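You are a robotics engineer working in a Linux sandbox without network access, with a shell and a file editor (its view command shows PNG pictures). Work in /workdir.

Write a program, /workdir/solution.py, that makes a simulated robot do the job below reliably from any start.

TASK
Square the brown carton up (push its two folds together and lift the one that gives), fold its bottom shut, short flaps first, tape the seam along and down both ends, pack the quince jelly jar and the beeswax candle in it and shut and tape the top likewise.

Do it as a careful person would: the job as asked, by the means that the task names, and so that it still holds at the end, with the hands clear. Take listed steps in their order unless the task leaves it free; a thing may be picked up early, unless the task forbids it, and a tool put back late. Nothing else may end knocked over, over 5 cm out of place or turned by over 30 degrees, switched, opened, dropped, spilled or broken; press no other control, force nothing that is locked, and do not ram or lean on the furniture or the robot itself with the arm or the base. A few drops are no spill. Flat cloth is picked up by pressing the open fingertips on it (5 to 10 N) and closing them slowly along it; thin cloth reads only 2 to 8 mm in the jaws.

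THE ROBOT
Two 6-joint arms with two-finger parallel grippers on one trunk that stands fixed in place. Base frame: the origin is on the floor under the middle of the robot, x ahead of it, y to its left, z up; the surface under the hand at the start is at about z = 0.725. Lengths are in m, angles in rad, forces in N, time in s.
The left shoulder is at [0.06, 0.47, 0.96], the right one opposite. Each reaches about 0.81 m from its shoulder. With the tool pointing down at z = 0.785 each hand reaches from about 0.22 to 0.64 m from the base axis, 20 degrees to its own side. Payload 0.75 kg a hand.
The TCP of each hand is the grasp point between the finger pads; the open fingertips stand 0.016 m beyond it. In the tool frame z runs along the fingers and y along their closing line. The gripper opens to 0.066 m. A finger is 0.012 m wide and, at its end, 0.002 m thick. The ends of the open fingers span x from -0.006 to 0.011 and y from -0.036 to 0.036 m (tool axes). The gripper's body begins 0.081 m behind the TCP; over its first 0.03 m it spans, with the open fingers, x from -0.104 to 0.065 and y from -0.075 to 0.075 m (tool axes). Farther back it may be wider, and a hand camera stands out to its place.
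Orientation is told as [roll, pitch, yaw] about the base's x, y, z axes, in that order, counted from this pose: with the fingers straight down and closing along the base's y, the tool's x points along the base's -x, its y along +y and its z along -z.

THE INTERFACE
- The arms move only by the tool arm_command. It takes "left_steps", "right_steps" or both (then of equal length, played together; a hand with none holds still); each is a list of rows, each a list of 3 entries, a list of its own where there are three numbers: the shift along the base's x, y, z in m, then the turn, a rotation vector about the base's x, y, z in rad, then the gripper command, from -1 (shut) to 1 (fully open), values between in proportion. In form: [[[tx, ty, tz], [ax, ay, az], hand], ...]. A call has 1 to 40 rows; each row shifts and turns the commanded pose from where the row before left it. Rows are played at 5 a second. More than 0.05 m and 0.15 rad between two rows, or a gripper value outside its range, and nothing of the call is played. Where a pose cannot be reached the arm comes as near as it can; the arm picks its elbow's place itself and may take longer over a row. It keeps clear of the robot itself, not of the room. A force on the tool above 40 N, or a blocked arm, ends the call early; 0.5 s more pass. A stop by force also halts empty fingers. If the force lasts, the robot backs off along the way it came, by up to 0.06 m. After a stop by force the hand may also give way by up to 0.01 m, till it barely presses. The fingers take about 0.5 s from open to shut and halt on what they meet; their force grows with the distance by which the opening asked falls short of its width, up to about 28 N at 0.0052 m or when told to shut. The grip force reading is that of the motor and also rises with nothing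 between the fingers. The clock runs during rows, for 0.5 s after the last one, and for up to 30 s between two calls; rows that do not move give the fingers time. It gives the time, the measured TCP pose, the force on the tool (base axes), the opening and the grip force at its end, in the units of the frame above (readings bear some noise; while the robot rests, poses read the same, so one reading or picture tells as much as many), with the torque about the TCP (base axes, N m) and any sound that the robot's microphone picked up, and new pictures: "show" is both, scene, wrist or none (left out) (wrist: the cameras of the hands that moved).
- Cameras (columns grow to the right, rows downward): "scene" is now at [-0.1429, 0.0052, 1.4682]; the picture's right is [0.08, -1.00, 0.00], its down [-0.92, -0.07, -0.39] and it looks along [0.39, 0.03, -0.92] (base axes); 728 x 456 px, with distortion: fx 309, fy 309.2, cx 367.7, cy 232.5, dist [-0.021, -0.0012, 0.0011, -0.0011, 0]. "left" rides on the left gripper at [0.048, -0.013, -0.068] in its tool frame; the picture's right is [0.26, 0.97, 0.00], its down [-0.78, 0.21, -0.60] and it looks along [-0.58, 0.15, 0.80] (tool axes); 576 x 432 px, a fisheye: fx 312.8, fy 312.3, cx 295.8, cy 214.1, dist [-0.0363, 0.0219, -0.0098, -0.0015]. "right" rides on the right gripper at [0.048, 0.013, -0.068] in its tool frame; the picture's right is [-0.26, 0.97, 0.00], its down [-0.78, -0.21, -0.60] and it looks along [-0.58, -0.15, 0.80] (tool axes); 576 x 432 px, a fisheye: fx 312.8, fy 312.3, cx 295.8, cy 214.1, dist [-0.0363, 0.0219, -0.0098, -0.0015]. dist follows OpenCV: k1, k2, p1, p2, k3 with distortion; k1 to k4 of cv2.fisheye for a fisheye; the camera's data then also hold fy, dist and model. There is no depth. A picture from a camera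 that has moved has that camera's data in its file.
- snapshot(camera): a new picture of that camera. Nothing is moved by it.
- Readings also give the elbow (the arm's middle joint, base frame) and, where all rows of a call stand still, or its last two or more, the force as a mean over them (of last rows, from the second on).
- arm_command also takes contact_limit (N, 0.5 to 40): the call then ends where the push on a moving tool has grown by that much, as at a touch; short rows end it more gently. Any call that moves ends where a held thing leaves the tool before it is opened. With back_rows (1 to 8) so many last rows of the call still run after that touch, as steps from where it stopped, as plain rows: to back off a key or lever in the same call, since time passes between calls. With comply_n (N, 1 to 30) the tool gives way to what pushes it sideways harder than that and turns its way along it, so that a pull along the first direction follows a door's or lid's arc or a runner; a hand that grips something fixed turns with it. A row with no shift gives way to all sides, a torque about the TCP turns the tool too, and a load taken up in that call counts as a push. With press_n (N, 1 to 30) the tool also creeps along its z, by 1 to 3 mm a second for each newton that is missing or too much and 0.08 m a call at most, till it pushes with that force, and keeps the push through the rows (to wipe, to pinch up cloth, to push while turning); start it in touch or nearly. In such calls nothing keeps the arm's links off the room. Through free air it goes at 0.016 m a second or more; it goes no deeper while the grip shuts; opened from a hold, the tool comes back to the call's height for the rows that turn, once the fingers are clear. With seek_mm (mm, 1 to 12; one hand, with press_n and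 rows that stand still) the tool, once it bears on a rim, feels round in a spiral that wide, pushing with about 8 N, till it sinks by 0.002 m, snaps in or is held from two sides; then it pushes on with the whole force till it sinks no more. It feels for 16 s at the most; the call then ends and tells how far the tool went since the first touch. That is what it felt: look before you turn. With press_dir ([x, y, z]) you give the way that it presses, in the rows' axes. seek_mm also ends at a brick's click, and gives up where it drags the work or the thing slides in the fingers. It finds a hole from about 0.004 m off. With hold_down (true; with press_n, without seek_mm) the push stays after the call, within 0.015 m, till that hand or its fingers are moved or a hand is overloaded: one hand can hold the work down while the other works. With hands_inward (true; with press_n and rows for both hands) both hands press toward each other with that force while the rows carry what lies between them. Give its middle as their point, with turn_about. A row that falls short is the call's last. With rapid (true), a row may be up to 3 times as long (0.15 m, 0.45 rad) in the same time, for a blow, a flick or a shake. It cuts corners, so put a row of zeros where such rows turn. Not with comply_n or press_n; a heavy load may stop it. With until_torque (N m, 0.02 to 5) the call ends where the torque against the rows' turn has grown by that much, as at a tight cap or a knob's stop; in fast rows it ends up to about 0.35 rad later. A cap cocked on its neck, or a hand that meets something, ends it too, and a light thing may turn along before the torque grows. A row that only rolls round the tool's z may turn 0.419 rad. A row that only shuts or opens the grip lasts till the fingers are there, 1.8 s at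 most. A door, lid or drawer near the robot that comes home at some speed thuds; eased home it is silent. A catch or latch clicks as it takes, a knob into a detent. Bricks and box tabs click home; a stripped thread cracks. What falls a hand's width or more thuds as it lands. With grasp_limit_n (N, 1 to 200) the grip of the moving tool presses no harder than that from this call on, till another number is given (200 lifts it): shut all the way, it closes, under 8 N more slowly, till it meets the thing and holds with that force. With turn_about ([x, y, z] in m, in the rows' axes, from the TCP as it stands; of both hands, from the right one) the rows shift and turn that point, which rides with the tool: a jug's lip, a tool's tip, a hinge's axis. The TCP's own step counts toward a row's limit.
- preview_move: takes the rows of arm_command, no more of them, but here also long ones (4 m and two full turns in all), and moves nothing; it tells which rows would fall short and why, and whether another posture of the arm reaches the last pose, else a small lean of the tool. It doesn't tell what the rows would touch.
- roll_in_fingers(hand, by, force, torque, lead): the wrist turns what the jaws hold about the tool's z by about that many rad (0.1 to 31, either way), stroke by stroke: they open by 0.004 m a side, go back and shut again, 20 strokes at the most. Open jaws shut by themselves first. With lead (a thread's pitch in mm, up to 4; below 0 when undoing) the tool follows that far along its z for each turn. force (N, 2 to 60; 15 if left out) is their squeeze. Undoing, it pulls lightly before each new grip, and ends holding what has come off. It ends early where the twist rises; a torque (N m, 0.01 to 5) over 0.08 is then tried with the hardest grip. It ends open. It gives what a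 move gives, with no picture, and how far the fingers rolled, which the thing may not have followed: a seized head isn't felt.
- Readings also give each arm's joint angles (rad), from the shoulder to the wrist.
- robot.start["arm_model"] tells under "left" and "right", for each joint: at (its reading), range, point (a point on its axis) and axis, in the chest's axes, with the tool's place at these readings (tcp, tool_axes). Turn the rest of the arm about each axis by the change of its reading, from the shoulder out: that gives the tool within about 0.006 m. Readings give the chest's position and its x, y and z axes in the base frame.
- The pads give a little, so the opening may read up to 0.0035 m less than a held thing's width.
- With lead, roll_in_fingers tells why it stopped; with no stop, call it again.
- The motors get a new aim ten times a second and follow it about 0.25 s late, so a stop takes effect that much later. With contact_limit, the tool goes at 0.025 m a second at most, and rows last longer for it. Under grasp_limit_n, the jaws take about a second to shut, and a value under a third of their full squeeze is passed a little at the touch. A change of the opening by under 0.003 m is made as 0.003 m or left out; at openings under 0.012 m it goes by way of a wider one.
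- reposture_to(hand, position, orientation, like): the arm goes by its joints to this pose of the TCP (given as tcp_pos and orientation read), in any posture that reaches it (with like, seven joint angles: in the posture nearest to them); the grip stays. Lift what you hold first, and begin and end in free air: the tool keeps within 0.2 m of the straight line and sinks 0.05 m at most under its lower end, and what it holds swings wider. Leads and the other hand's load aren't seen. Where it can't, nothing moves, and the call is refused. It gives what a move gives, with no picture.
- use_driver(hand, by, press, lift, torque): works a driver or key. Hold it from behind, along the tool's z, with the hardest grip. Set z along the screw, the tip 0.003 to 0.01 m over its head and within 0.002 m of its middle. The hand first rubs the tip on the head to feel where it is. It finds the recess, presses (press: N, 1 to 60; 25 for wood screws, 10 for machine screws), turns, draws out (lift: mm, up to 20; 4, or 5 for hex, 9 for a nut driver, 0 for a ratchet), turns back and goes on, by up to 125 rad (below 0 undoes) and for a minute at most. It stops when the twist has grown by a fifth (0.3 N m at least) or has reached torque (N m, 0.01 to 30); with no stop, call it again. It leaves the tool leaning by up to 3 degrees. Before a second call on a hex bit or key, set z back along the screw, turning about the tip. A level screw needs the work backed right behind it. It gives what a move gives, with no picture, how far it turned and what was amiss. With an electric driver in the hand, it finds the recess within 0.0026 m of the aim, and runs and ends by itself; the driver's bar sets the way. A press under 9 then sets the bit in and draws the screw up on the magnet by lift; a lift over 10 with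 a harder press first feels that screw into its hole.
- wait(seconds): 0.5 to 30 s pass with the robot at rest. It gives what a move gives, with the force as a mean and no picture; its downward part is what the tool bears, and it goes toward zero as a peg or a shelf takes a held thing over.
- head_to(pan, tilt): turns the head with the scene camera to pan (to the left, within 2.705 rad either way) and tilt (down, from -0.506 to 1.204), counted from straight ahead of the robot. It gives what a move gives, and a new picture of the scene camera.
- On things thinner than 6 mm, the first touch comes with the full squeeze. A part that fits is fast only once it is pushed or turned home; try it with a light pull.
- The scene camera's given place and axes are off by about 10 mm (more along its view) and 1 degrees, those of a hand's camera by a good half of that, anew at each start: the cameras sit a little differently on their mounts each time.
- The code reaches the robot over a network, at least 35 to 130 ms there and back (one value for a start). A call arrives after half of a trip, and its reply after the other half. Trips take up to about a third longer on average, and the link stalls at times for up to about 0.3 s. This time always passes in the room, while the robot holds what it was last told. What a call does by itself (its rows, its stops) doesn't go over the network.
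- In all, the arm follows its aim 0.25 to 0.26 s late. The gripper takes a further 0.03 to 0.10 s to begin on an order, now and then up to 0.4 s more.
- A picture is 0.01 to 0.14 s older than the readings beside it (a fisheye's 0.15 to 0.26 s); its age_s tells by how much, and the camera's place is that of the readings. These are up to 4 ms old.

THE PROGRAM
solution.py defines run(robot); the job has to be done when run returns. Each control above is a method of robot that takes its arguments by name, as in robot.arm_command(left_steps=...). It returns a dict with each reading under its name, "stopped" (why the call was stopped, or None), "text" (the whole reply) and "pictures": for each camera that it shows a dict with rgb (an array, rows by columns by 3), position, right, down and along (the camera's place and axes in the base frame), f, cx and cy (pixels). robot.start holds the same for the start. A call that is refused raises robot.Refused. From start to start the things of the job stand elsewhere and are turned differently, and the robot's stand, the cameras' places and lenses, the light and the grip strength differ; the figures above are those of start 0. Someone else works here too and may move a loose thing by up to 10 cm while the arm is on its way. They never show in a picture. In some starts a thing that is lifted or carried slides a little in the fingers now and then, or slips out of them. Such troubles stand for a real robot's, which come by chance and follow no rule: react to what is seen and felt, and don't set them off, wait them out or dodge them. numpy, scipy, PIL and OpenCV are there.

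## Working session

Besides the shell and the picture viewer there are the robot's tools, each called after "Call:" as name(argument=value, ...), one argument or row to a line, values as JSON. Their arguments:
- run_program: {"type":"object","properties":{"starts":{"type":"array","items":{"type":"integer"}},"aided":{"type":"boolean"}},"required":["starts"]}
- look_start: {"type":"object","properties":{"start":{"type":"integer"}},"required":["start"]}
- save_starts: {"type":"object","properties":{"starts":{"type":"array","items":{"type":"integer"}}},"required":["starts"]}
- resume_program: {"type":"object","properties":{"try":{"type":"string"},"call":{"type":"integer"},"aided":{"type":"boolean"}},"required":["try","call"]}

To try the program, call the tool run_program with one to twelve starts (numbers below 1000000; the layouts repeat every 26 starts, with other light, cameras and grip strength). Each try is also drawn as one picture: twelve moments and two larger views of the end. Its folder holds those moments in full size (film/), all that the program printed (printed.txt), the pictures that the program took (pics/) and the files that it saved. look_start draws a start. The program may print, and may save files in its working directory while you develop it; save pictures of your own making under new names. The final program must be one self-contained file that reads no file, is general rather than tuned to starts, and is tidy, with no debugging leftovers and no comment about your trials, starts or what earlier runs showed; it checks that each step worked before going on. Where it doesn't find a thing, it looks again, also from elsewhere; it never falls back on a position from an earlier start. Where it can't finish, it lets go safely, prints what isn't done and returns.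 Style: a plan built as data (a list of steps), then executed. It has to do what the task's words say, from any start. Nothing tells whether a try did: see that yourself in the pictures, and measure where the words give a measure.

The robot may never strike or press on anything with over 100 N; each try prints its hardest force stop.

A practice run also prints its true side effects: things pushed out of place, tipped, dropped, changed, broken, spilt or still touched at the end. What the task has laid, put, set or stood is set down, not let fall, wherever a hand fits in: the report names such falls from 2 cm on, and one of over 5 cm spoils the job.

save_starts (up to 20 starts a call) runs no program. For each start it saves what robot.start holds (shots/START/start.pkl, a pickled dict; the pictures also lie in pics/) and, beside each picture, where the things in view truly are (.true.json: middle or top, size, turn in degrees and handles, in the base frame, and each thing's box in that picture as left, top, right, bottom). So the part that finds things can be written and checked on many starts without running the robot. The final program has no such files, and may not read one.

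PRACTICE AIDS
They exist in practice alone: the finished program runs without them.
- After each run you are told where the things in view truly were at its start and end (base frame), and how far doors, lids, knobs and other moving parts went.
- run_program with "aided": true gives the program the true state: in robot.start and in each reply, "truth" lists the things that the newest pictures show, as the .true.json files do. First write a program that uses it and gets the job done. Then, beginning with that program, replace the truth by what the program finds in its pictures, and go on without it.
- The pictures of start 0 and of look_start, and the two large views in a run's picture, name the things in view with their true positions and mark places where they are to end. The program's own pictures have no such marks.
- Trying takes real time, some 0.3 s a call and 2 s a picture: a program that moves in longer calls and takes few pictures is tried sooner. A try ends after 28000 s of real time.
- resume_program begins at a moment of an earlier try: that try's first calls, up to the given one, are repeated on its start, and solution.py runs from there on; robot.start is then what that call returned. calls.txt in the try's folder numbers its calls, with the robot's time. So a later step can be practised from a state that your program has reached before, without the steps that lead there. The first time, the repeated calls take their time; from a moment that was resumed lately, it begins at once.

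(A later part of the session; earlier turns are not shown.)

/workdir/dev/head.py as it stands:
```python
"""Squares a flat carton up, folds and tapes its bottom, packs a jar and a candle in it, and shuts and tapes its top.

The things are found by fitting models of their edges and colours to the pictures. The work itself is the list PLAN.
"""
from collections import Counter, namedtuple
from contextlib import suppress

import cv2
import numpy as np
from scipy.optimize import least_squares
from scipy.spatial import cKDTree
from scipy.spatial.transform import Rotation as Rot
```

```bash
cd /workdir/dev; ls; wc -l head.py kin.py arms.py model.py eye?.py job?.py; cat mk.sh
```

```text
arms.py
calls.py
cam.py
data.py
dbg.py
dbg2.py
eye1.py
eye2.py
eye3.py
eye4.py
fric.py
full.py
geo.py
head.py
job1.py
job2.py
job3.py
job4.py
job5.py
job6.py
kin.py
kin_old.py
lg.py
logwrap.py
mk.sh
mock.py
mocked.py
model.py
mont.py
old
ord.py
p.sh
r1.py
res.py
rips.py
sq.py
stiff.py
t10.py
t11.py
t12.py
t13.py
t14.py
t15.py
t16.py
t20.py
t21.py
t22.py
t23.py
t24.py
t25.py
t26.py
t27.py
t28.py
t30.py
t31.py
t32.py
t33.py
t34.py
t35.py
t_job3.py
tc.py
truth.py
tt.py
vh.py
   13 head.py
   72 kin.py
  192 arms.py
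   76 model.py
   86 eye1.py
  162 eye2.py
  127 eye3.py
   88 eye4.py
   87 job1.py
  224 job2.py
   81 job3.py
  225 job4.py
  115 job5.py
   51 job6.py
 1599 total
#!/bin/bash
# [OPT='{"stop":3}'] ./mk.sh [ord.py] [mock] [final]
cd /workdir/dev; pre=""; eye=eye4.py; out=../solution.py
for a in "$@"; do case $a in mock) eye=truth.py; out=/workdir/dev/mocked.py;; final) final=1;; *) pre="$pre $a";; esac; done
if [ -n "$final" ]; then cat head.py kin.py arms.py model.py eye1.py eye2.py eye3.py eye4.py job[1-6].py | grep -v '#D$' > $out; exit; fi
(cat head.py $pre; echo "OPT = ${OPT:-dict()}"; cat kin.py arms.py dbg.py model.py eye1.py eye2.py eye3.py $eye dbg2.py job[1-6].py logwrap.py) > $out
```

```bash
cd /workdir/dev; cat head.py kin.py arms.py
```

```text
"""Squares a flat carton up, folds and tapes its bottom, packs a jar and a candle in it, and shuts and tapes its top.

The things are found by fitting models of their edges and colours to the pictures. The work itself is the list PLAN.
"""
from collections import Counter, namedtuple
from contextlib import suppress

import cv2
import numpy as np
from scipy.optimize import least_squares
from scipy.spatial import cKDTree
from scipy.spatial.transform import Rotation as Rot

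X, Y, Z = np.eye(3)
DOWNWARD = np.diag([-1., 1., -1.])
rad = np.radians


def rot(v):
    return Rot.from_rotvec(v).as_matrix()


def rvec(R):
    return Rot.from_matrix(R).as_rotvec()


def Ry(angle):
    c, s = np.cos(angle), np.sin(angle)
    return np.array([[c, 0, s], [0, 1, 0], [-s, 0, c]])


def Rz(angle):
    c, s = np.cos(angle), np.sin(angle)
    return np.array([[c, -s, 0], [s, c, 0], [0, 0, 1]])


def unit(v):
    return np.asarray(v, float) / np.linalg.norm(v)


def clipped(v, limit):
    return v * min(1., limit / max(np.linalg.norm(v), 1e-9))


def frame(z, y):
    z = unit(z)
    y = unit(y - z * (y @ z))
    return np.column_stack([np.cross(y, z), y, z])


HANDS, SIDE = ('left', 'right'), {'left': -1, 'right': 1}
SHOULDER = {h: np.array([.06, -SIDE[h] * .47, .96]) for h in HANDS}
UPPER_ARM, FOREARM, HAND = np.array([.06, 0, .3]), .3, .2
RANGE = np.array([[-3.054, 3.054], [-1.815, 1.2217], [.035, 3.1067], [-3.054, 3.054], [-1.8326, 2.199], [-3.054, 3.054]])
STIFFNESS = np.array([70., 250, 250, 80, 120, 15])
DRAG = np.array([.001, .012, .008, .003, .004, .005])
MOST_LAG = .105  # of the first joint behind its aim; with more, the arm counts as blocked


def links(hand, q):
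    """The tool's place and axes, and the Jacobian."""
    side, shoulder = SIDE[hand], SHOULDER[hand]
    A = Rz(side * q[0])
    B = A @ Ry(q[1])
    C = B @ Ry(q[2])
    D = C @ Rz(side * q[3])
    R = D @ Ry(q[4]) @ Rz(side * q[5])
    elbow = shoulder + B @ UPPER_ARM
    wrist = elbow + FOREARM * C[:, 2]
    p = wrist + HAND * R[:, 2]
    axes = np.array([side * Z, A[:, 1], A[:, 1], side * C[:, 2], D[:, 1], side * R[:, 2]])
    return p, R, np.c_[np.cross(axes, p - np.array([shoulder, shoulder, elbow, elbow, wrist, wrist])), axes].T


def postures(hand, p, R):
    """The joint angles that reach a pose with the elbow up, for either bend of the wrist."""
    side, wrist, upper = SIDE[hand], p - HAND * R[:, 2] - SHOULDER[hand], np.linalg.norm(UPPER_ARM)
    cosine = (wrist @ wrist - upper ** 2 - FOREARM ** 2) / (2 * upper * FOREARM)
    if abs(cosine) > 1:
        return []
    bearing, bend, crook = np.arctan2(wrist[1], wrist[0]), np.arccos(cosine), np.arctan2(UPPER_ARM[0], UPPER_ARM[2])
    lean = np.arctan2(np.hypot(*wrist[:2]), wrist[2]) - np.arctan2(FOREARM * np.sin(bend), upper + FOREARM * cosine)
    M = (Rz(bearing) @ Ry(lean + bend)).T @ R
    return [np.array([side * bearing, lean - crook, bend + crook, side * np.arctan2(s * M[1, 2], s * M[0, 2]),
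                      s * np.arccos(np.clip(M[2, 2], -1, 1)), side * np.arctan2(s * M[2, 1], -s * M[2, 0])]) for s in (1, -1)]


class Trouble(Exception):
    """A step did not work."""


def demand(condition, otherwise):
    if not condition:
        raise Trouble(otherwise)


class Way:
    """A pose of a hand, with the wrench that it is to exert there and its grip command."""

    def __init__(self, p, R, force=(0, 0, 0), grip=None, torque=(0, 0, 0)):
        self.p, self.R, self.grip = np.array(p, float), R, grip
        self.wrench = np.r_[force, torque].astype(float)

    def moved(self, shift=0., force=(0, 0, 0), grip=None):
        return Way(self.p + shift, self.R, force, grip)

    def toward(self, other, k):
        mix = self.wrench + k * (other.wrench - self.wrench)
        R = rot(k * rvec(other.R @ self.R.T)) @ self.R
        return Way(self.p + k * (other.p - self.p), R, mix[:3], other.grip, mix[3:])

    @property
    def tip(self):
        return self.p + .016 * self.R[:, 2]


def tip_at(point, R, force=(0, 0, 0), grip=None):
    return Way(point - .016 * R[:, 2], R, force, grip)


def eased(hand, way, reach=.58):
    """The same place, with the tool leaning toward its shoulder as far as the reach demands."""
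    R = way.R
    for _ in range(90):
        wrist = way.tip - .216 * R[:, 2] - SHOULDER[hand]
        if np.linalg.norm(wrist) <= reach:
            break
        R = rot(.015 * unit(np.cross(R[:, 2], wrist))) @ R
    return Way(way.tip - .016 * R[:, 2], R, way.wrench[:3], way.grip, way.wrench[3:])


def allowed_postures(hand, way):
    allowed = [q for q in postures(hand, way.p, way.R) if np.all((RANGE[:, 0] < q) & (q < RANGE[:, 1]))]
    demand(allowed, f'the {hand} hand cannot reach {np.round(way.p, 3)}')
    return allowed


def next_posture(hand, way, before):
    q = min(allowed_postures(hand, way), key=lambda q: np.abs(q - before).sum())
    demand(np.abs(q - before).max() < .8, f'the {hand} wrist would have to flip')
    return q


class Arms:
    """Moves the hands along poses, leading the soft joints by their friction and their load."""

    def __init__(self, robot):
        self.robot, self.last, self.sounds = robot, robot.start, []
        self.order, self.goal, self.q, self.lead, self.trim = {}, {}, {}, {}, {}
        self.grip, self.load = dict.fromkeys(HANDS, 1.), dict.fromkeys(HANDS)
        for h in HANDS:
            self.resync(h)

    def note(self, reply):
        if 'left_tcp_pos' in reply:
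            self.last = reply
        self.sounds += str(reply.get('heard') or '').replace(',', ' ').split()
        return reply

    def at(self, h):
        return Way(self.last[h + '_tcp_pos'], Rot.from_euler('xyz', self.last[h + '_orientation']).as_matrix() @ DOWNWARD)

    def opening(self, h):
        return self.last[h + '_opening']

    def holds(self, h):
        return self.grip[h] < 0 and self.opening(h) > .0015

    def resync(self, h):
        """Starts afresh from where the hand stands."""
        self.order[h] = self.goal[h] = self.at(h)
        self.q[h], self.lead[h], self.trim[h] = np.delete(self.last[h + '_joint angles'], 2), np.zeros(6), np.zeros(6)

    def absorb_trim(self, h):
        """Keeps a share of the last trim for good: it tells of an offset of the commanded pose."""
        d = .6 * self.trim[h]
        self.order[h] = Way(self.order[h].p - d[:3], rot(-d[3:]) @ self.order[h].R)
        self.trim[h] = np.zeros(6)

    def row(self, h, way):
        q = next_posture(h, way, self.q[h])
        self.lead[h] = np.clip(self.lead[h] + 8 * (q - self.q[h]), -DRAG, DRAG)
        wrench = way.wrench.copy()
        if self.load[h] is not None:
            weight, centre = self.load[h]
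            wrench += weight * np.r_[Z, np.cross(way.R @ centre, Z)]
        J = links(h, q)[2]
        give = J.T @ wrench / STIFFNESS
        d = self.trim[h] + J @ (self.lead[h] + give * min(1., MOST_LAG / max(abs(give[0]), 1e-9)))
        shift = clipped(way.p + d[:3] - self.order[h].p, .0495)
        turn = clipped(rvec(rot(d[3:]) @ way.R @ self.order[h].R.T), .149)
        self.order[h] = Way(self.order[h].p + shift, rot(turn) @ self.order[h].R)
        self.goal[h], self.q[h] = way, q
        if way.grip is not None:
            self.grip[h] = float(way.grip)
        return [shift.tolist(), turn.tolist(), self.grip[h]]

    def move(self, ways, step=.03, turn=.11, keep_trim=False, **options):
        """ways: for each hand a Way or a list of them. Tells whether a contact_limit ended it."""
        ways = {h: [self.goal[h]] + (w if isinstance(w, list) else [w]) for h, w in ways.items()}
        fine = {h: [] for h in ways}
        for legs in zip(*[zip(w, w[1:]) for w in ways.values()]):
            n = max(max(np.linalg.norm(b.p - a.p) / step, np.linalg.norm(rvec(b.R @ a.R.T)) / turn,
                        np.linalg.norm(b.wrench[:3] - a.wrench[:3]) / (400 * step)) for a, b in legs)
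            n = max(1, int(np.ceil(n - 1e-6)))
            for h, (a, b) in zip(ways, legs):
                fine[h] += [eased(h, a.toward(b, k / n), .59) for k in range(1, n + 1)]
        for h in ways:
            q = self.q[h]
            for way in fine[h]:
                q = next_posture(h, way, q)
            if not keep_trim:
                self.absorb_trim(h)
        count = len(fine[h])
        for i in range(0, count, 40):
            rows = {h + '_steps': [self.row(h, way) for way in fine[h][i:i + 40]] for h in ways}
            reply = self.note(self.robot.arm_command(**rows, **options))
            why = reply['stopped'] or ('out of reach' if 'out of reach' in reply['text'] else None)
            if why:
                for h in ways:
                    self.resync(h)
                demand('contact_limit' in options and 'left the tool' not in why, why)
                return True
        return False

    def settle(self, hands, within=.002, tries=3):
        """Trims the command till the hands, in free air, stand at their goals."""
        for _ in range(tries):
            off = [h for h in hands if np.linalg.norm(self.at(h).p - self.goal[h].p) > within]
            if not off:
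                return
            for h in off:
                at, goal, J = self.at(h), self.goal[h], links(h, self.q[h])[2]
                miss = np.r_[clipped(goal.p - at.p, .015), clipped(rvec(goal.R @ at.R.T), .06)]
                turn = np.linalg.solve(J.T @ J + 1e-4 * np.eye(6), J.T @ miss)
                back = (turn * self.lead[h] < 0) & (np.abs(turn) > .002)
                self.lead[h] = np.where(back, .3 * self.lead[h], self.lead[h])
                self.trim[h] = self.trim[h] + .9 * miss
            self.move({h: self.goal[h] for h in off}, keep_trim=True)

    def place(self, ways, within=.002, **options):
        self.move(ways, **options)
        self.settle(ways, within)

    def travel(self, ways, **options):
        """Goes by the joints, so that the wrists turn the way that they can."""
        ways = {h: eased(h, way, .59) for h, way in ways.items()}
        ends = {h: allowed_postures(h, way)[0] for h, way in ways.items()}
        n = 1 + int(max(np.abs(q - self.q[h]).max() for h, q in ends.items()) / .25)
        legs = {h: [Way(*links(h, self.q[h] + (q - self.q[h]) * k / n)[:2], grip=ways[h].grip) for k in range(1, n)] + [ways[h]]
                for h, q in ends.items()}
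        self.move(legs, **options)

    def shift(self, h, shift, **options):
        return self.move({h: self.goal[h].moved(shift)}, **options)

    def touch(self, hands, level):
        """Lowers the hands till they meet something, which is expected with the fingertips at that level.
        A stop far above it may be the joints' friction, and is tried again harder. Tells the level met."""
        for limit in (4, 7, 10):
            drop = self.goal[hands[0]].tip[2] - level + .022
            demand(self.move({h: self.goal[h].moved(-drop * Z) for h in hands}, step=.004, contact_limit=limit), 'nothing was felt beneath the hand')
            met = self.at(hands[0]).tip[2]
            if met < level + .011:
                break
        demand(met < level + .03, 'something is in the way of the hand')
        return met

    def set_grip(self, grips, rows=4, **options):
        self.grip.update(grips)
        steps = {h + '_steps': [[[0, 0, 0], [0, 0, 0], float(g)]] * rows for h, g in grips.items()}
        if self.note(self.robot.arm_command(**steps, **options))['stopped']:
            for h in grips:
                self.resync(h)

    def wait(self, seconds):
        self.note(self.robot.wait(seconds=seconds))
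```

```bash
cd /workdir/dev; cat model.py job1.py job2.py
```

```text
TABLE, TRAY = .725, .73
LONG, WIDE, WALL, FLAP, CARD = .2, .129, .101, .066, .0035
ROLLER, CELL = .012, LONG / 12
OPEN, SHORT_FOLDED, CREASED, SHUT = rad([[0, 0, 0, 0], [106, 106, 0, 0], [103, 103, 53, 53], [103, 103, 90, 90]])
HEIGHT = {'inverted': FLAP + WALL / 2, 'upright': .002 + WALL / 2}
JAR, CANDLE = 'quince jelly jar', 'beeswax candle'
ITEM_HEIGHT = {JAR: .066, CANDLE: .061}
# The gun's frame: the origin in its roller, x away from its handle, z up when it lies.
GUN_GRIP, GUN_NOSE, GUN_MASS = np.array([[-.2, .034, -.007], [.01, .034, -.029], [-.125, .045, 0]])


def heading(yaw):
    return np.array([np.cos(yaw), np.sin(yaw), 0.])


def wrapped(angle):
    return (angle + np.pi) % (2 * np.pi) - np.pi


class Carton:
    """The carton lying, inverted or upright: its middle c, the way u of its long walls, d of its short walls
    and t of the end that is worked on. flaps: how far that end's left, right, near and far flaps are folded.
    taped: that end is or, if it lies, its far end."""

    def __init__(self, stance, x, y, yaw, angle=np.pi / 2, flaps=OPEN, taped=False):
        self.stance, self.x, self.y, self.yaw, self.angle = stance, x, y, yaw, angle
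        self.flaps, self.taped = flaps, taped
        self.u = heading(yaw)
        if stance == 'lying':
            self.d, self.t = np.cos(angle) * self.u + np.sin(angle) * Z, np.cross(self.u, Z)
            self.c = np.array([x, y, TABLE + CARD / 2 + WIDE / 2 * np.sin(angle)])
        else:
            self.d, self.t = heading(yaw + angle), Z
            self.c = np.array([x, y, TABLE + HEIGHT[stance]])
        self.top, self.row = self.c + WALL / 2 * self.t, np.r_[x, y, yaw, angle, self.flaps[1:]]

    def but(self, **changes):
        names = 'stance', 'x', 'y', 'yaw', 'angle', 'flaps', 'taped'
        return Carton(**{**{name: getattr(self, name) for name in names}, **changes})

    def toward(self, other, k):
        return self.but(**{n: getattr(self, n) + k * (getattr(other, n) - getattr(self, n)) for n in ('x', 'y', 'yaw', 'angle')})

    def off(self, other):
        return np.linalg.norm(self.c - other.c) + .1 * abs(self.yaw - other.yaw)

    def fold(self, hand):
        return self.c + SIDE[hand] * (LONG / 2 * self.u + WIDE / 2 * self.d)

    def on_seam(self, ahead, up=0.):
        """Where the roller's middle is when it rolls on the seam, so far toward the near end."""
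        return self.top - ahead * self.u + (CARD / 2 + ROLLER + up) * Z

    def on_end(self, side, down):
        return self.top + side * (LONG / 2 + CARD + ROLLER) * self.u - down * Z


class Spot:
    """Where a thing is: the foot of the jar or the candle, or the middle and the yaw of the lying gun."""

    def __init__(self, p, yaw=0.):
        self.p, self.yaw = p, yaw

    def off(self, other):
        return max(np.linalg.norm(self.p - other.p), .08 * abs(wrapped(self.yaw - other.yaw)))

    def toward(self, other, k):
        return Spot(self.p + k * (other.p - self.p), self.yaw + k * (other.yaw - self.yaw))

    def point(self, of_gun):
        return self.p + Rz(self.yaw) @ (of_gun - GUN_MASS)

    def turned(self, yaw, about):
        return Spot(self.point(about) - Rz(yaw) @ (about - GUN_MASS), yaw)


REST = {h: Way([.35, -SIDE[h] * .42, .98], DOWNWARD) for h in HANDS}


def squaring_room(flat, low, tall):
    """The room round the flat carton, and the room for the hands at its folds."""
    rim = [(a, b) for a in np.linspace(-.168, .168, 17) for b in (-.117, .117)]
    rim += [(a, b) for a in (-.168, .168) for b in np.linspace(-.1, .1, 11)]
    hands = [(a, b) for a in (-.2, -.23, -.26, -.295) for b in (-.03, 0, .03)] + [(a, b) for a in (.2, .235) for b in (-.02, .02)]
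    axes = np.array([flat.u, flat.t])[:, :2]
    return low.query(flat.c[:2] + np.array(rim) @ axes)[0].min(), tall.query(flat.c[:2] + np.array(hands) @ axes)[0].min()


def strongest_push(flat):
    """The force with which both soft shoulders can push the folds together."""
    return MOST_LAG * STIFFNESS[0] / max(abs(np.cross(flat.fold(h) - SHOULDER[h], flat.u)[2]) for h in HANDS)


def squaring_place(flat, force, low, tall):
    """Where the flat carton has room to be squared with that force and, if it can be, then taken by its near flaps."""
    low, tall = cKDTree(low), cKDTree(tall)
    ranked = []
    for x, y, yaw in grid(np.arange(.35, .455, .01), np.arange(-.08, .045, .01), rad(np.arange(-110, -69, 5))):
        place = flat.but(x=x, y=y, yaw=yaw)
        rim, hands = squaring_room(place, low, tall)
        cramped = 10 * max(0, .012 - rim) + 10 * max(0, .025 - hands)
        nearest = x - .045 * np.cos(yaw) - .1 * abs(np.cos(yaw))
        cost = cramped + .06 * max(0, force - strongest_push(place)) + .5 * max(0, .44 - nearest) + .05 * flat.off(place)
        ranked.append((cost, len(ranked), place))
    at_start = squaring_room(flat, low, tall)[0]

    def with_the_way(entry):
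        rim = min(squaring_room(flat.toward(entry[2], k), low, tall)[0] for k in (.2, .4, .6, .8))
        return entry[0] + 5 * max(0, min(.01, at_start) - rim)
    return min(sorted(ranked)[:60], key=with_the_way)[2]


TAPING = {'inverted': dict(x=.395, y=-.06, yaw=rad(-36)), 'upright': dict(x=.425, y=-.055, yaw=rad(-36))}


def carried(held, carton, place, lift):
    """The poses of hands that hold the standing carton, once it is at another place."""
    A = Rz(place.yaw - carton.yaw)
    return {h: Way(place.c + A @ (way.p - carton.c) + lift * Z, A @ way.R) for h, way in held.items()}


GUN_WEIGHT, SWIVEL, NEAR_LEAN, SQUEEZE = 4.4, 38, 54, 8


def gun_in_hand(swivel):
    """The gun's roller and axes in the tool's frame, when it has swivelled so many degrees between the pads."""
    axes = (Ry(-rad(swivel)) @ Rz(np.pi) @ DOWNWARD).T
    return -axes @ GUN_GRIP, axes


def gun_raised(gun, angle, turn=0., lift=0.):
    """The gun's roller and axes, once it is tipped up over its nose from where it lies."""
    axes = Rz(gun.yaw + rad(turn)) @ Ry(rad(angle))
    return gun.point(GUN_NOSE) - axes @ GUN_NOSE + lift * (Z - .7 * X), axes


def gun_rolling(way, lean):
    """The gun's axes as it rolls along a level way, its handle leaning ahead."""
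    down, across = -np.cos(rad(lean)) * Z - np.sin(rad(lean)) * way, np.cross(Z, way)
    return np.column_stack([down, np.cross(across, down), across])


def gun_bearing(gun):
    handle = gun.point(GUN_GRIP) - SHOULDER['right']
    return np.arctan2(handle[1], handle[0])


def unwound(gun):
    """The gun with its yaw counted from the middle of the wrist's range."""
    return Spot(gun.p, gun_bearing(gun) + wrapped(gun.yaw - gun_bearing(gun)))


def within_wrist(gun, about, spare=12):
    """The gun turned about a point of its own, till the wrist can reach the way that it lies."""
    return gun.turned(min(gun.yaw, gun_bearing(gun) - rad(spare)), about)


def holding(roller, axes, in_hand, force=(0, 0, 0), grip=None):
    R = axes @ in_hand[1].T
    arm = R @ in_hand[0]
    return Way(roller - arm, R, force, grip, np.cross(arm, force))


def leaning(lean, toward, closing):
    """A tool that points down, and by lean toward a level direction."""
    return frame(np.sin(lean) * toward - np.cos(lean) * Z, closing)


def in_turn(stages):
    """From a list of poses for both hands to a list of poses for each."""
    return {h: [stage[h] for stage in stages] for h in stages[0]}


def strips(sounds):
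    """How many pieces of tape have been heard to stick before the strip parted, between its partings and since."""
    return [part.count('rip') for part in ' '.join(sounds).split('snap')]


def rolled(hand, point, R):
    """Of the two rolls of a tool, the one that keeps its wrist from the limits."""
    def strain(R):
        way = eased(hand, tip_at(point, R))
        return abs(postures(hand, way.p, way.R)[0][5] - .5)
    return min((R, R @ Rz(np.pi)), key=strain)


class Job:
    def __init__(self, robot):
        self.arms = Arms(robot)
        self.eyes = Eyes(self.arms)
        self.carton, self.perhaps = Carton('lying', .42, 0., -np.pi / 2, rad(2)), []
        self.gun_home, self.gun_astray, self.in_hand = None, False, None
        self.way_back, self.suspected, self.doubts = [], set(), []

    def verify(self, condition, otherwise):
        """What seems to have failed is done once more; the second time it is only noted."""
        if not condition:
            matter = self.carton.stance, otherwise
            again = matter in self.suspected
            self.suspected.add(matter)
            demand(again, otherwise)
            self.doubts.append(otherwise)

    def rest(self, hands=HANDS):
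        arms = self.arms
        hands = [h for h in hands if np.linalg.norm(arms.goal[h].p - REST[h].p) > .01]
        if hands:
            arms.move({h: eased(h, arms.goal[h].moved(max(0, .97 - arms.goal[h].p[2]) * Z)) for h in hands})
            arms.travel({h: REST[h] for h in hands})

    def look(self, **changes):
        """Takes the hands away and finds the carton: as it is expected, or as it has perhaps turned out."""
        self.carton = self.carton.but(**changes)
        self.arms.world(carton=self.carton)  #D
        self.rest()
        self.carton, self.perhaps = self.eyes.carton([self.carton] + self.perhaps), []
        self.arms.world(carton=self.carton)  #D
        return self.carton

    def approach(self, seen, poses, stayed, find):
        """Brings the hands to poses(seen), and anew if the thing has been moved meanwhile. Tells where it is."""
        confirmed = False
        for _ in range(4):
            self.arms.travel(poses(seen))
            if confirmed or stayed(seen):
                return seen
            before, seen = seen, find()
            confirmed = seen.off(before) < .006
        raise Trouble('a thing does not stay in one place')

    def hover(self, poses):
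        return self.approach(self.carton, poses, self.eyes.carton_stayed, self.look)

    def begin(self):
        self.rest()
        self.eyes.calibrate()
        self.look()

    def drag_flat(self, place):
        arms = self.arms

        def on(flat, h, z, force=(0, 0, 0)):
            return tip_at(np.r_[(flat.c + SIDE[h] * .1 * flat.u)[:2], z], frame(-Z, -flat.u), force, -1)
        flat = self.hover(lambda flat: {h: on(flat, h, TABLE + .1) for h in HANDS})
        arms.place({h: on(flat, h, TABLE + .03) for h in HANDS}, .003)
        level = {h: arms.touch([h], TABLE + 2 * CARD) for h in HANDS}
        pull = {h: 2.5 * unit(on(place, h, 0).p - on(flat, h, 0).p + 1e-6) for h in HANDS}
        arms.move({h: [on(flat, h, level[h], -6 * Z)] + [on(flat.toward(place, k), h, level[h], pull[h] - 6 * Z) for k in np.linspace(.05, 1, 6)]
                   + [on(place, h, level[h], -4 * Z), on(place, h, level[h] + .01), on(place, h, TABLE + .1)] for h in HANDS}, step=.012, turn=.06)
        self.look(x=place.x, y=place.y, yaw=place.yaw)

    def push_folds(self, lifts):
        """Pushes the two folds together and lifts the right one. lifts: the fingertips' heights over the table;
        it opens best where they meet the folds between the two layers."""
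        arms = self.arms

        def poke(flat, h, point, force=(0, 0, 0), roll=0.):
            """The left hand pushes with its shut fingers, the right one with the outer of its open ones."""
            if h == 'left':
                R = leaning(rad(33 + 10 * roll), flat.u, -flat.u) @ Rz(roll * np.pi / 2)
                return tip_at(point + roll * (.006 * Z - .006 * flat.u), R, force, -1)
            R = leaning(rad(18), -flat.u, -flat.u)
            return tip_at(point + .033 * R[:, 1], R, force, 1)

        def beside(flat, h, out, z):
            return np.r_[(flat.fold(h) + SIDE[h] * out * flat.u)[:2], z]

        def tips():
            return {h: arms.at(h).tip - (h == 'right') * .033 * arms.at(h).R[:, 1] for h in HANDS}

        def span():
            return np.linalg.norm(tips()['right'] - tips()['left'])
        if self.carton.angle < rad(12):
            self.carton = self.carton.but(angle=rad(2))
        flat = self.hover(lambda flat: {h: poke(flat, h, beside(flat, h, .012, TABLE + .11)) for h in HANDS})
        u, begun = flat.u, flat.angle
        arms.place({h: poke(flat, h, beside(flat, h, .016, TABLE + .024)) for h in HANDS}, .003, step=.02)
        over = {h: poke(flat, h, 0 * Z).tip[2] for h in HANDS}
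        level = {h: arms.touch([h], TABLE + over[h]) - over[h] + lifts[h] for h in HANDS}
        level['right'] += max(0, WIDE * np.sin(begun) - .016)
        print(level)  #D
        arms.place({h: poke(flat, h, beside(flat, h, .014, level[h])) for h in HANDS}, .001, step=.005)
        arms.show('ready')  #D
        down = {'left': .7 * Z, 'right': 0 * Z}
        arms.move({h: [poke(flat, h, beside(flat, h, out, level[h]), -SIDE[h] * force * u - down[h]) for out, force in ((.012, 0), (0, 1), (0, 6))]
                   for h in HANDS}, step=.004)
        arms.show('pressed')  #D
        start, first_span = tips(), span()
        print('span', first_span)  #D

        def raised(angle, force, roll=0.):
            angle = max(rad(angle), begun)
            lift = WIDE * ((np.cos(angle) - np.cos(begun)) * u + (np.sin(angle) - np.sin(begun)) * Z)
            along = unit(LONG * u + WIDE * (np.cos(angle) * u + np.sin(angle) * Z))
            return {'left': poke(flat, 'left', np.r_[start['left'][:2], level['left']], force * (along @ u) * u - (1 - roll) * down['left'], roll),
                    'right': poke(flat, 'right', np.r_[start['right'][:2], level['right']] + lift, -force * along)}

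        def gives():
            if MOCK: return True  #D
            if begun > rad(20):
                return True
            for angle, share in ((7, 1), (14, .95), (25, .83), (35, .6)):
                if abs(span() - LONG - WIDE) > .022:
                    return False
                arms.move(raised(angle, share * min(21, strongest_push(flat))), step=.008)
                arms.show(str(angle)); print(first_span - span())  #D
            return first_span - span() > .007
        gave = gives()
        if gave:
            arms.move(in_turn([raised(48, 7), raised(60, 6), raised(62, 6, .5), raised(64, 6, 1)]), step=.008)
            arms.show('rolled')  #D
            arms.move(in_turn([raised(a, 6, 1) for a in (76, 88, 100)]), step=.008)
            arms.move(in_turn([raised(a, 5, 1) for a in (108, 115)]), step=.008)
            arms.show('up'); arms.snap()  #D
            arms.wait(6)
            arms.move(in_turn([raised(100, 3, 1), raised(85, 2, 1), raised(70, 0, 1)]), step=.008)
        else:
            arms.move({h: arms.at(h).moved(SIDE[h] * .005 * u) for h in HANDS}, step=.008)
        arms.move({h: [arms.goal[h].moved(SIDE[h] * .015 * u), arms.goal[h].moved(SIDE[h] * .02 * u + .1 * Z)] for h in HANDS}, step=.015)
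        self.look(angle=rad(70) if gave else begun)

    def square(self):
        for force, left, right in ((18.5, .0015, .007), (21.5, .001, .006), (21.5, .0015, .0085), (21.5, .003, .007), (21.5, .001, .005)):
            if self.carton.angle > rad(52):
                return
            for _ in range(3 * int(self.carton.angle < rad(20))):
                place = squaring_place(self.carton, force, *self.eyes.clutter())
                if self.carton.off(place) < .014:
                    break
                self.drag_flat(place)
            self.push_folds({'left': left, 'right': right})
            print('>> try', left, right, np.degrees(self.carton.angle).round())  #D
        demand(self.carton.angle > rad(52), 'the carton would not open')

    def nudge(self, place):
        """Pushes the lying carton by the near edge of its upper flap."""
        arms = self.arms

        def behind(tube, h, gap, up=0.):
            edge = tube.c + WIDE / 2 * tube.d + (WALL / 2 + FLAP + .01 + gap) * tube.t + SIDE[h] * .085 * tube.u
            return tip_at(edge + (up - .015) * Z, frame(-Z, -tube.u), grip=-1)
        tube = self.hover(lambda tube: {h: behind(tube, h, .015, .06) for h in HANDS})
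        arms.place({h: behind(tube, h, .015) for h in HANDS}, .004)
        arms.move({h: [behind(tube.toward(place, k), h, 0) for k in np.linspace(0, 1, 5)] + [behind(place, h, .015), behind(place, h, .015, .06)]
                   for h in HANDS}, step=.01, turn=.06)
        self.look(x=place.x, y=place.y, yaw=place.yaw)

    def stand(self, stance):
        """Takes the lying carton by its near short flaps and stands it on its far end."""
        arms, goal = self.arms, Carton(stance, .33, 0., -np.pi / 2)
        if self.carton.stance == stance:
            return
        for _ in range(3):
            tube = self.carton
            if tube.x - .1 * abs(np.cos(tube.yaw)) > .425:
                break
            self.nudge(tube.but(x=max(.445, tube.x + .02), yaw=-np.pi / 2))

        def pinch(tube, h, lean=50, deep=.032, up=-.024, c=None, turn=0.):
            R, A = leaning(rad(lean), -tube.t, -tube.u), rot(-turn * tube.u)
            tip = SIDE[h] * (LONG + CARD) / 2 * tube.u + (WALL / 2 + FLAP - deep) * tube.t + up * tube.d
            return tip_at((tube.c if c is None else c) + A @ tip, A @ R)
        tube = self.hover(lambda tube: {h: pinch(tube, h, 25, -.025, .015).moved(.09 * Z, grip=1) for h in HANDS})
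        arms.place({h: pinch(tube, h, 25, -.025, .015) for h in HANDS}, .004)
        arms.place({h: [pinch(tube, h, *stage) for stage in ((28, -.012, .003), (32, 0, -.008), (39, .012, -.018), (45, .022, -.023), ())]
                    for h in HANDS}, .003, step=.01, turn=.06)
        arms.set_grip({h: -1 for h in HANDS}, 6, grasp_limit_n=200)
        arms.show('pinch')  #D
        demand(all(.001 < arms.opening(h) < .008 for h in HANDS), 'the flaps were missed')
        square, high = tube.but(angle=np.pi / 2), TABLE + .15

        def lifted(k, z):
            middle = np.r_[(tube.c + k * (goal.c - tube.c))[:2], z]
            return {h: pinch(square.toward(square.but(yaw=goal.yaw), k), h, c=middle, turn=k * np.pi / 2) for h in HANDS}
        self.perhaps = [goal]
        arms.move(in_turn([lifted(0, square.c[2] + .03)] + [lifted(k, min(high, square.c[2] + .04 + .2 * k)) for k in np.linspace(.1, 1, 10)]),
                  step=.012, turn=.06)
        arms.place(lifted(1, min(high, goal.c[2] + .035)), .003, step=.012)
        arms.show('turned')  #D
        arms.touch(HANDS, lifted(1, goal.c[2])['left'].tip[2])
        arms.show('down')  #D
        arms.set_grip({h: .3 for h in HANDS})
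        arms.move({h: eased(h, arms.goal[h].moved(.06 * Z - .02 * arms.goal[h].R[:, 2])) for h in HANDS}, step=.015)
        self.carton, self.perhaps = goal, [tube]
        demand(self.look().stance == stance, 'the carton did not stand')
```

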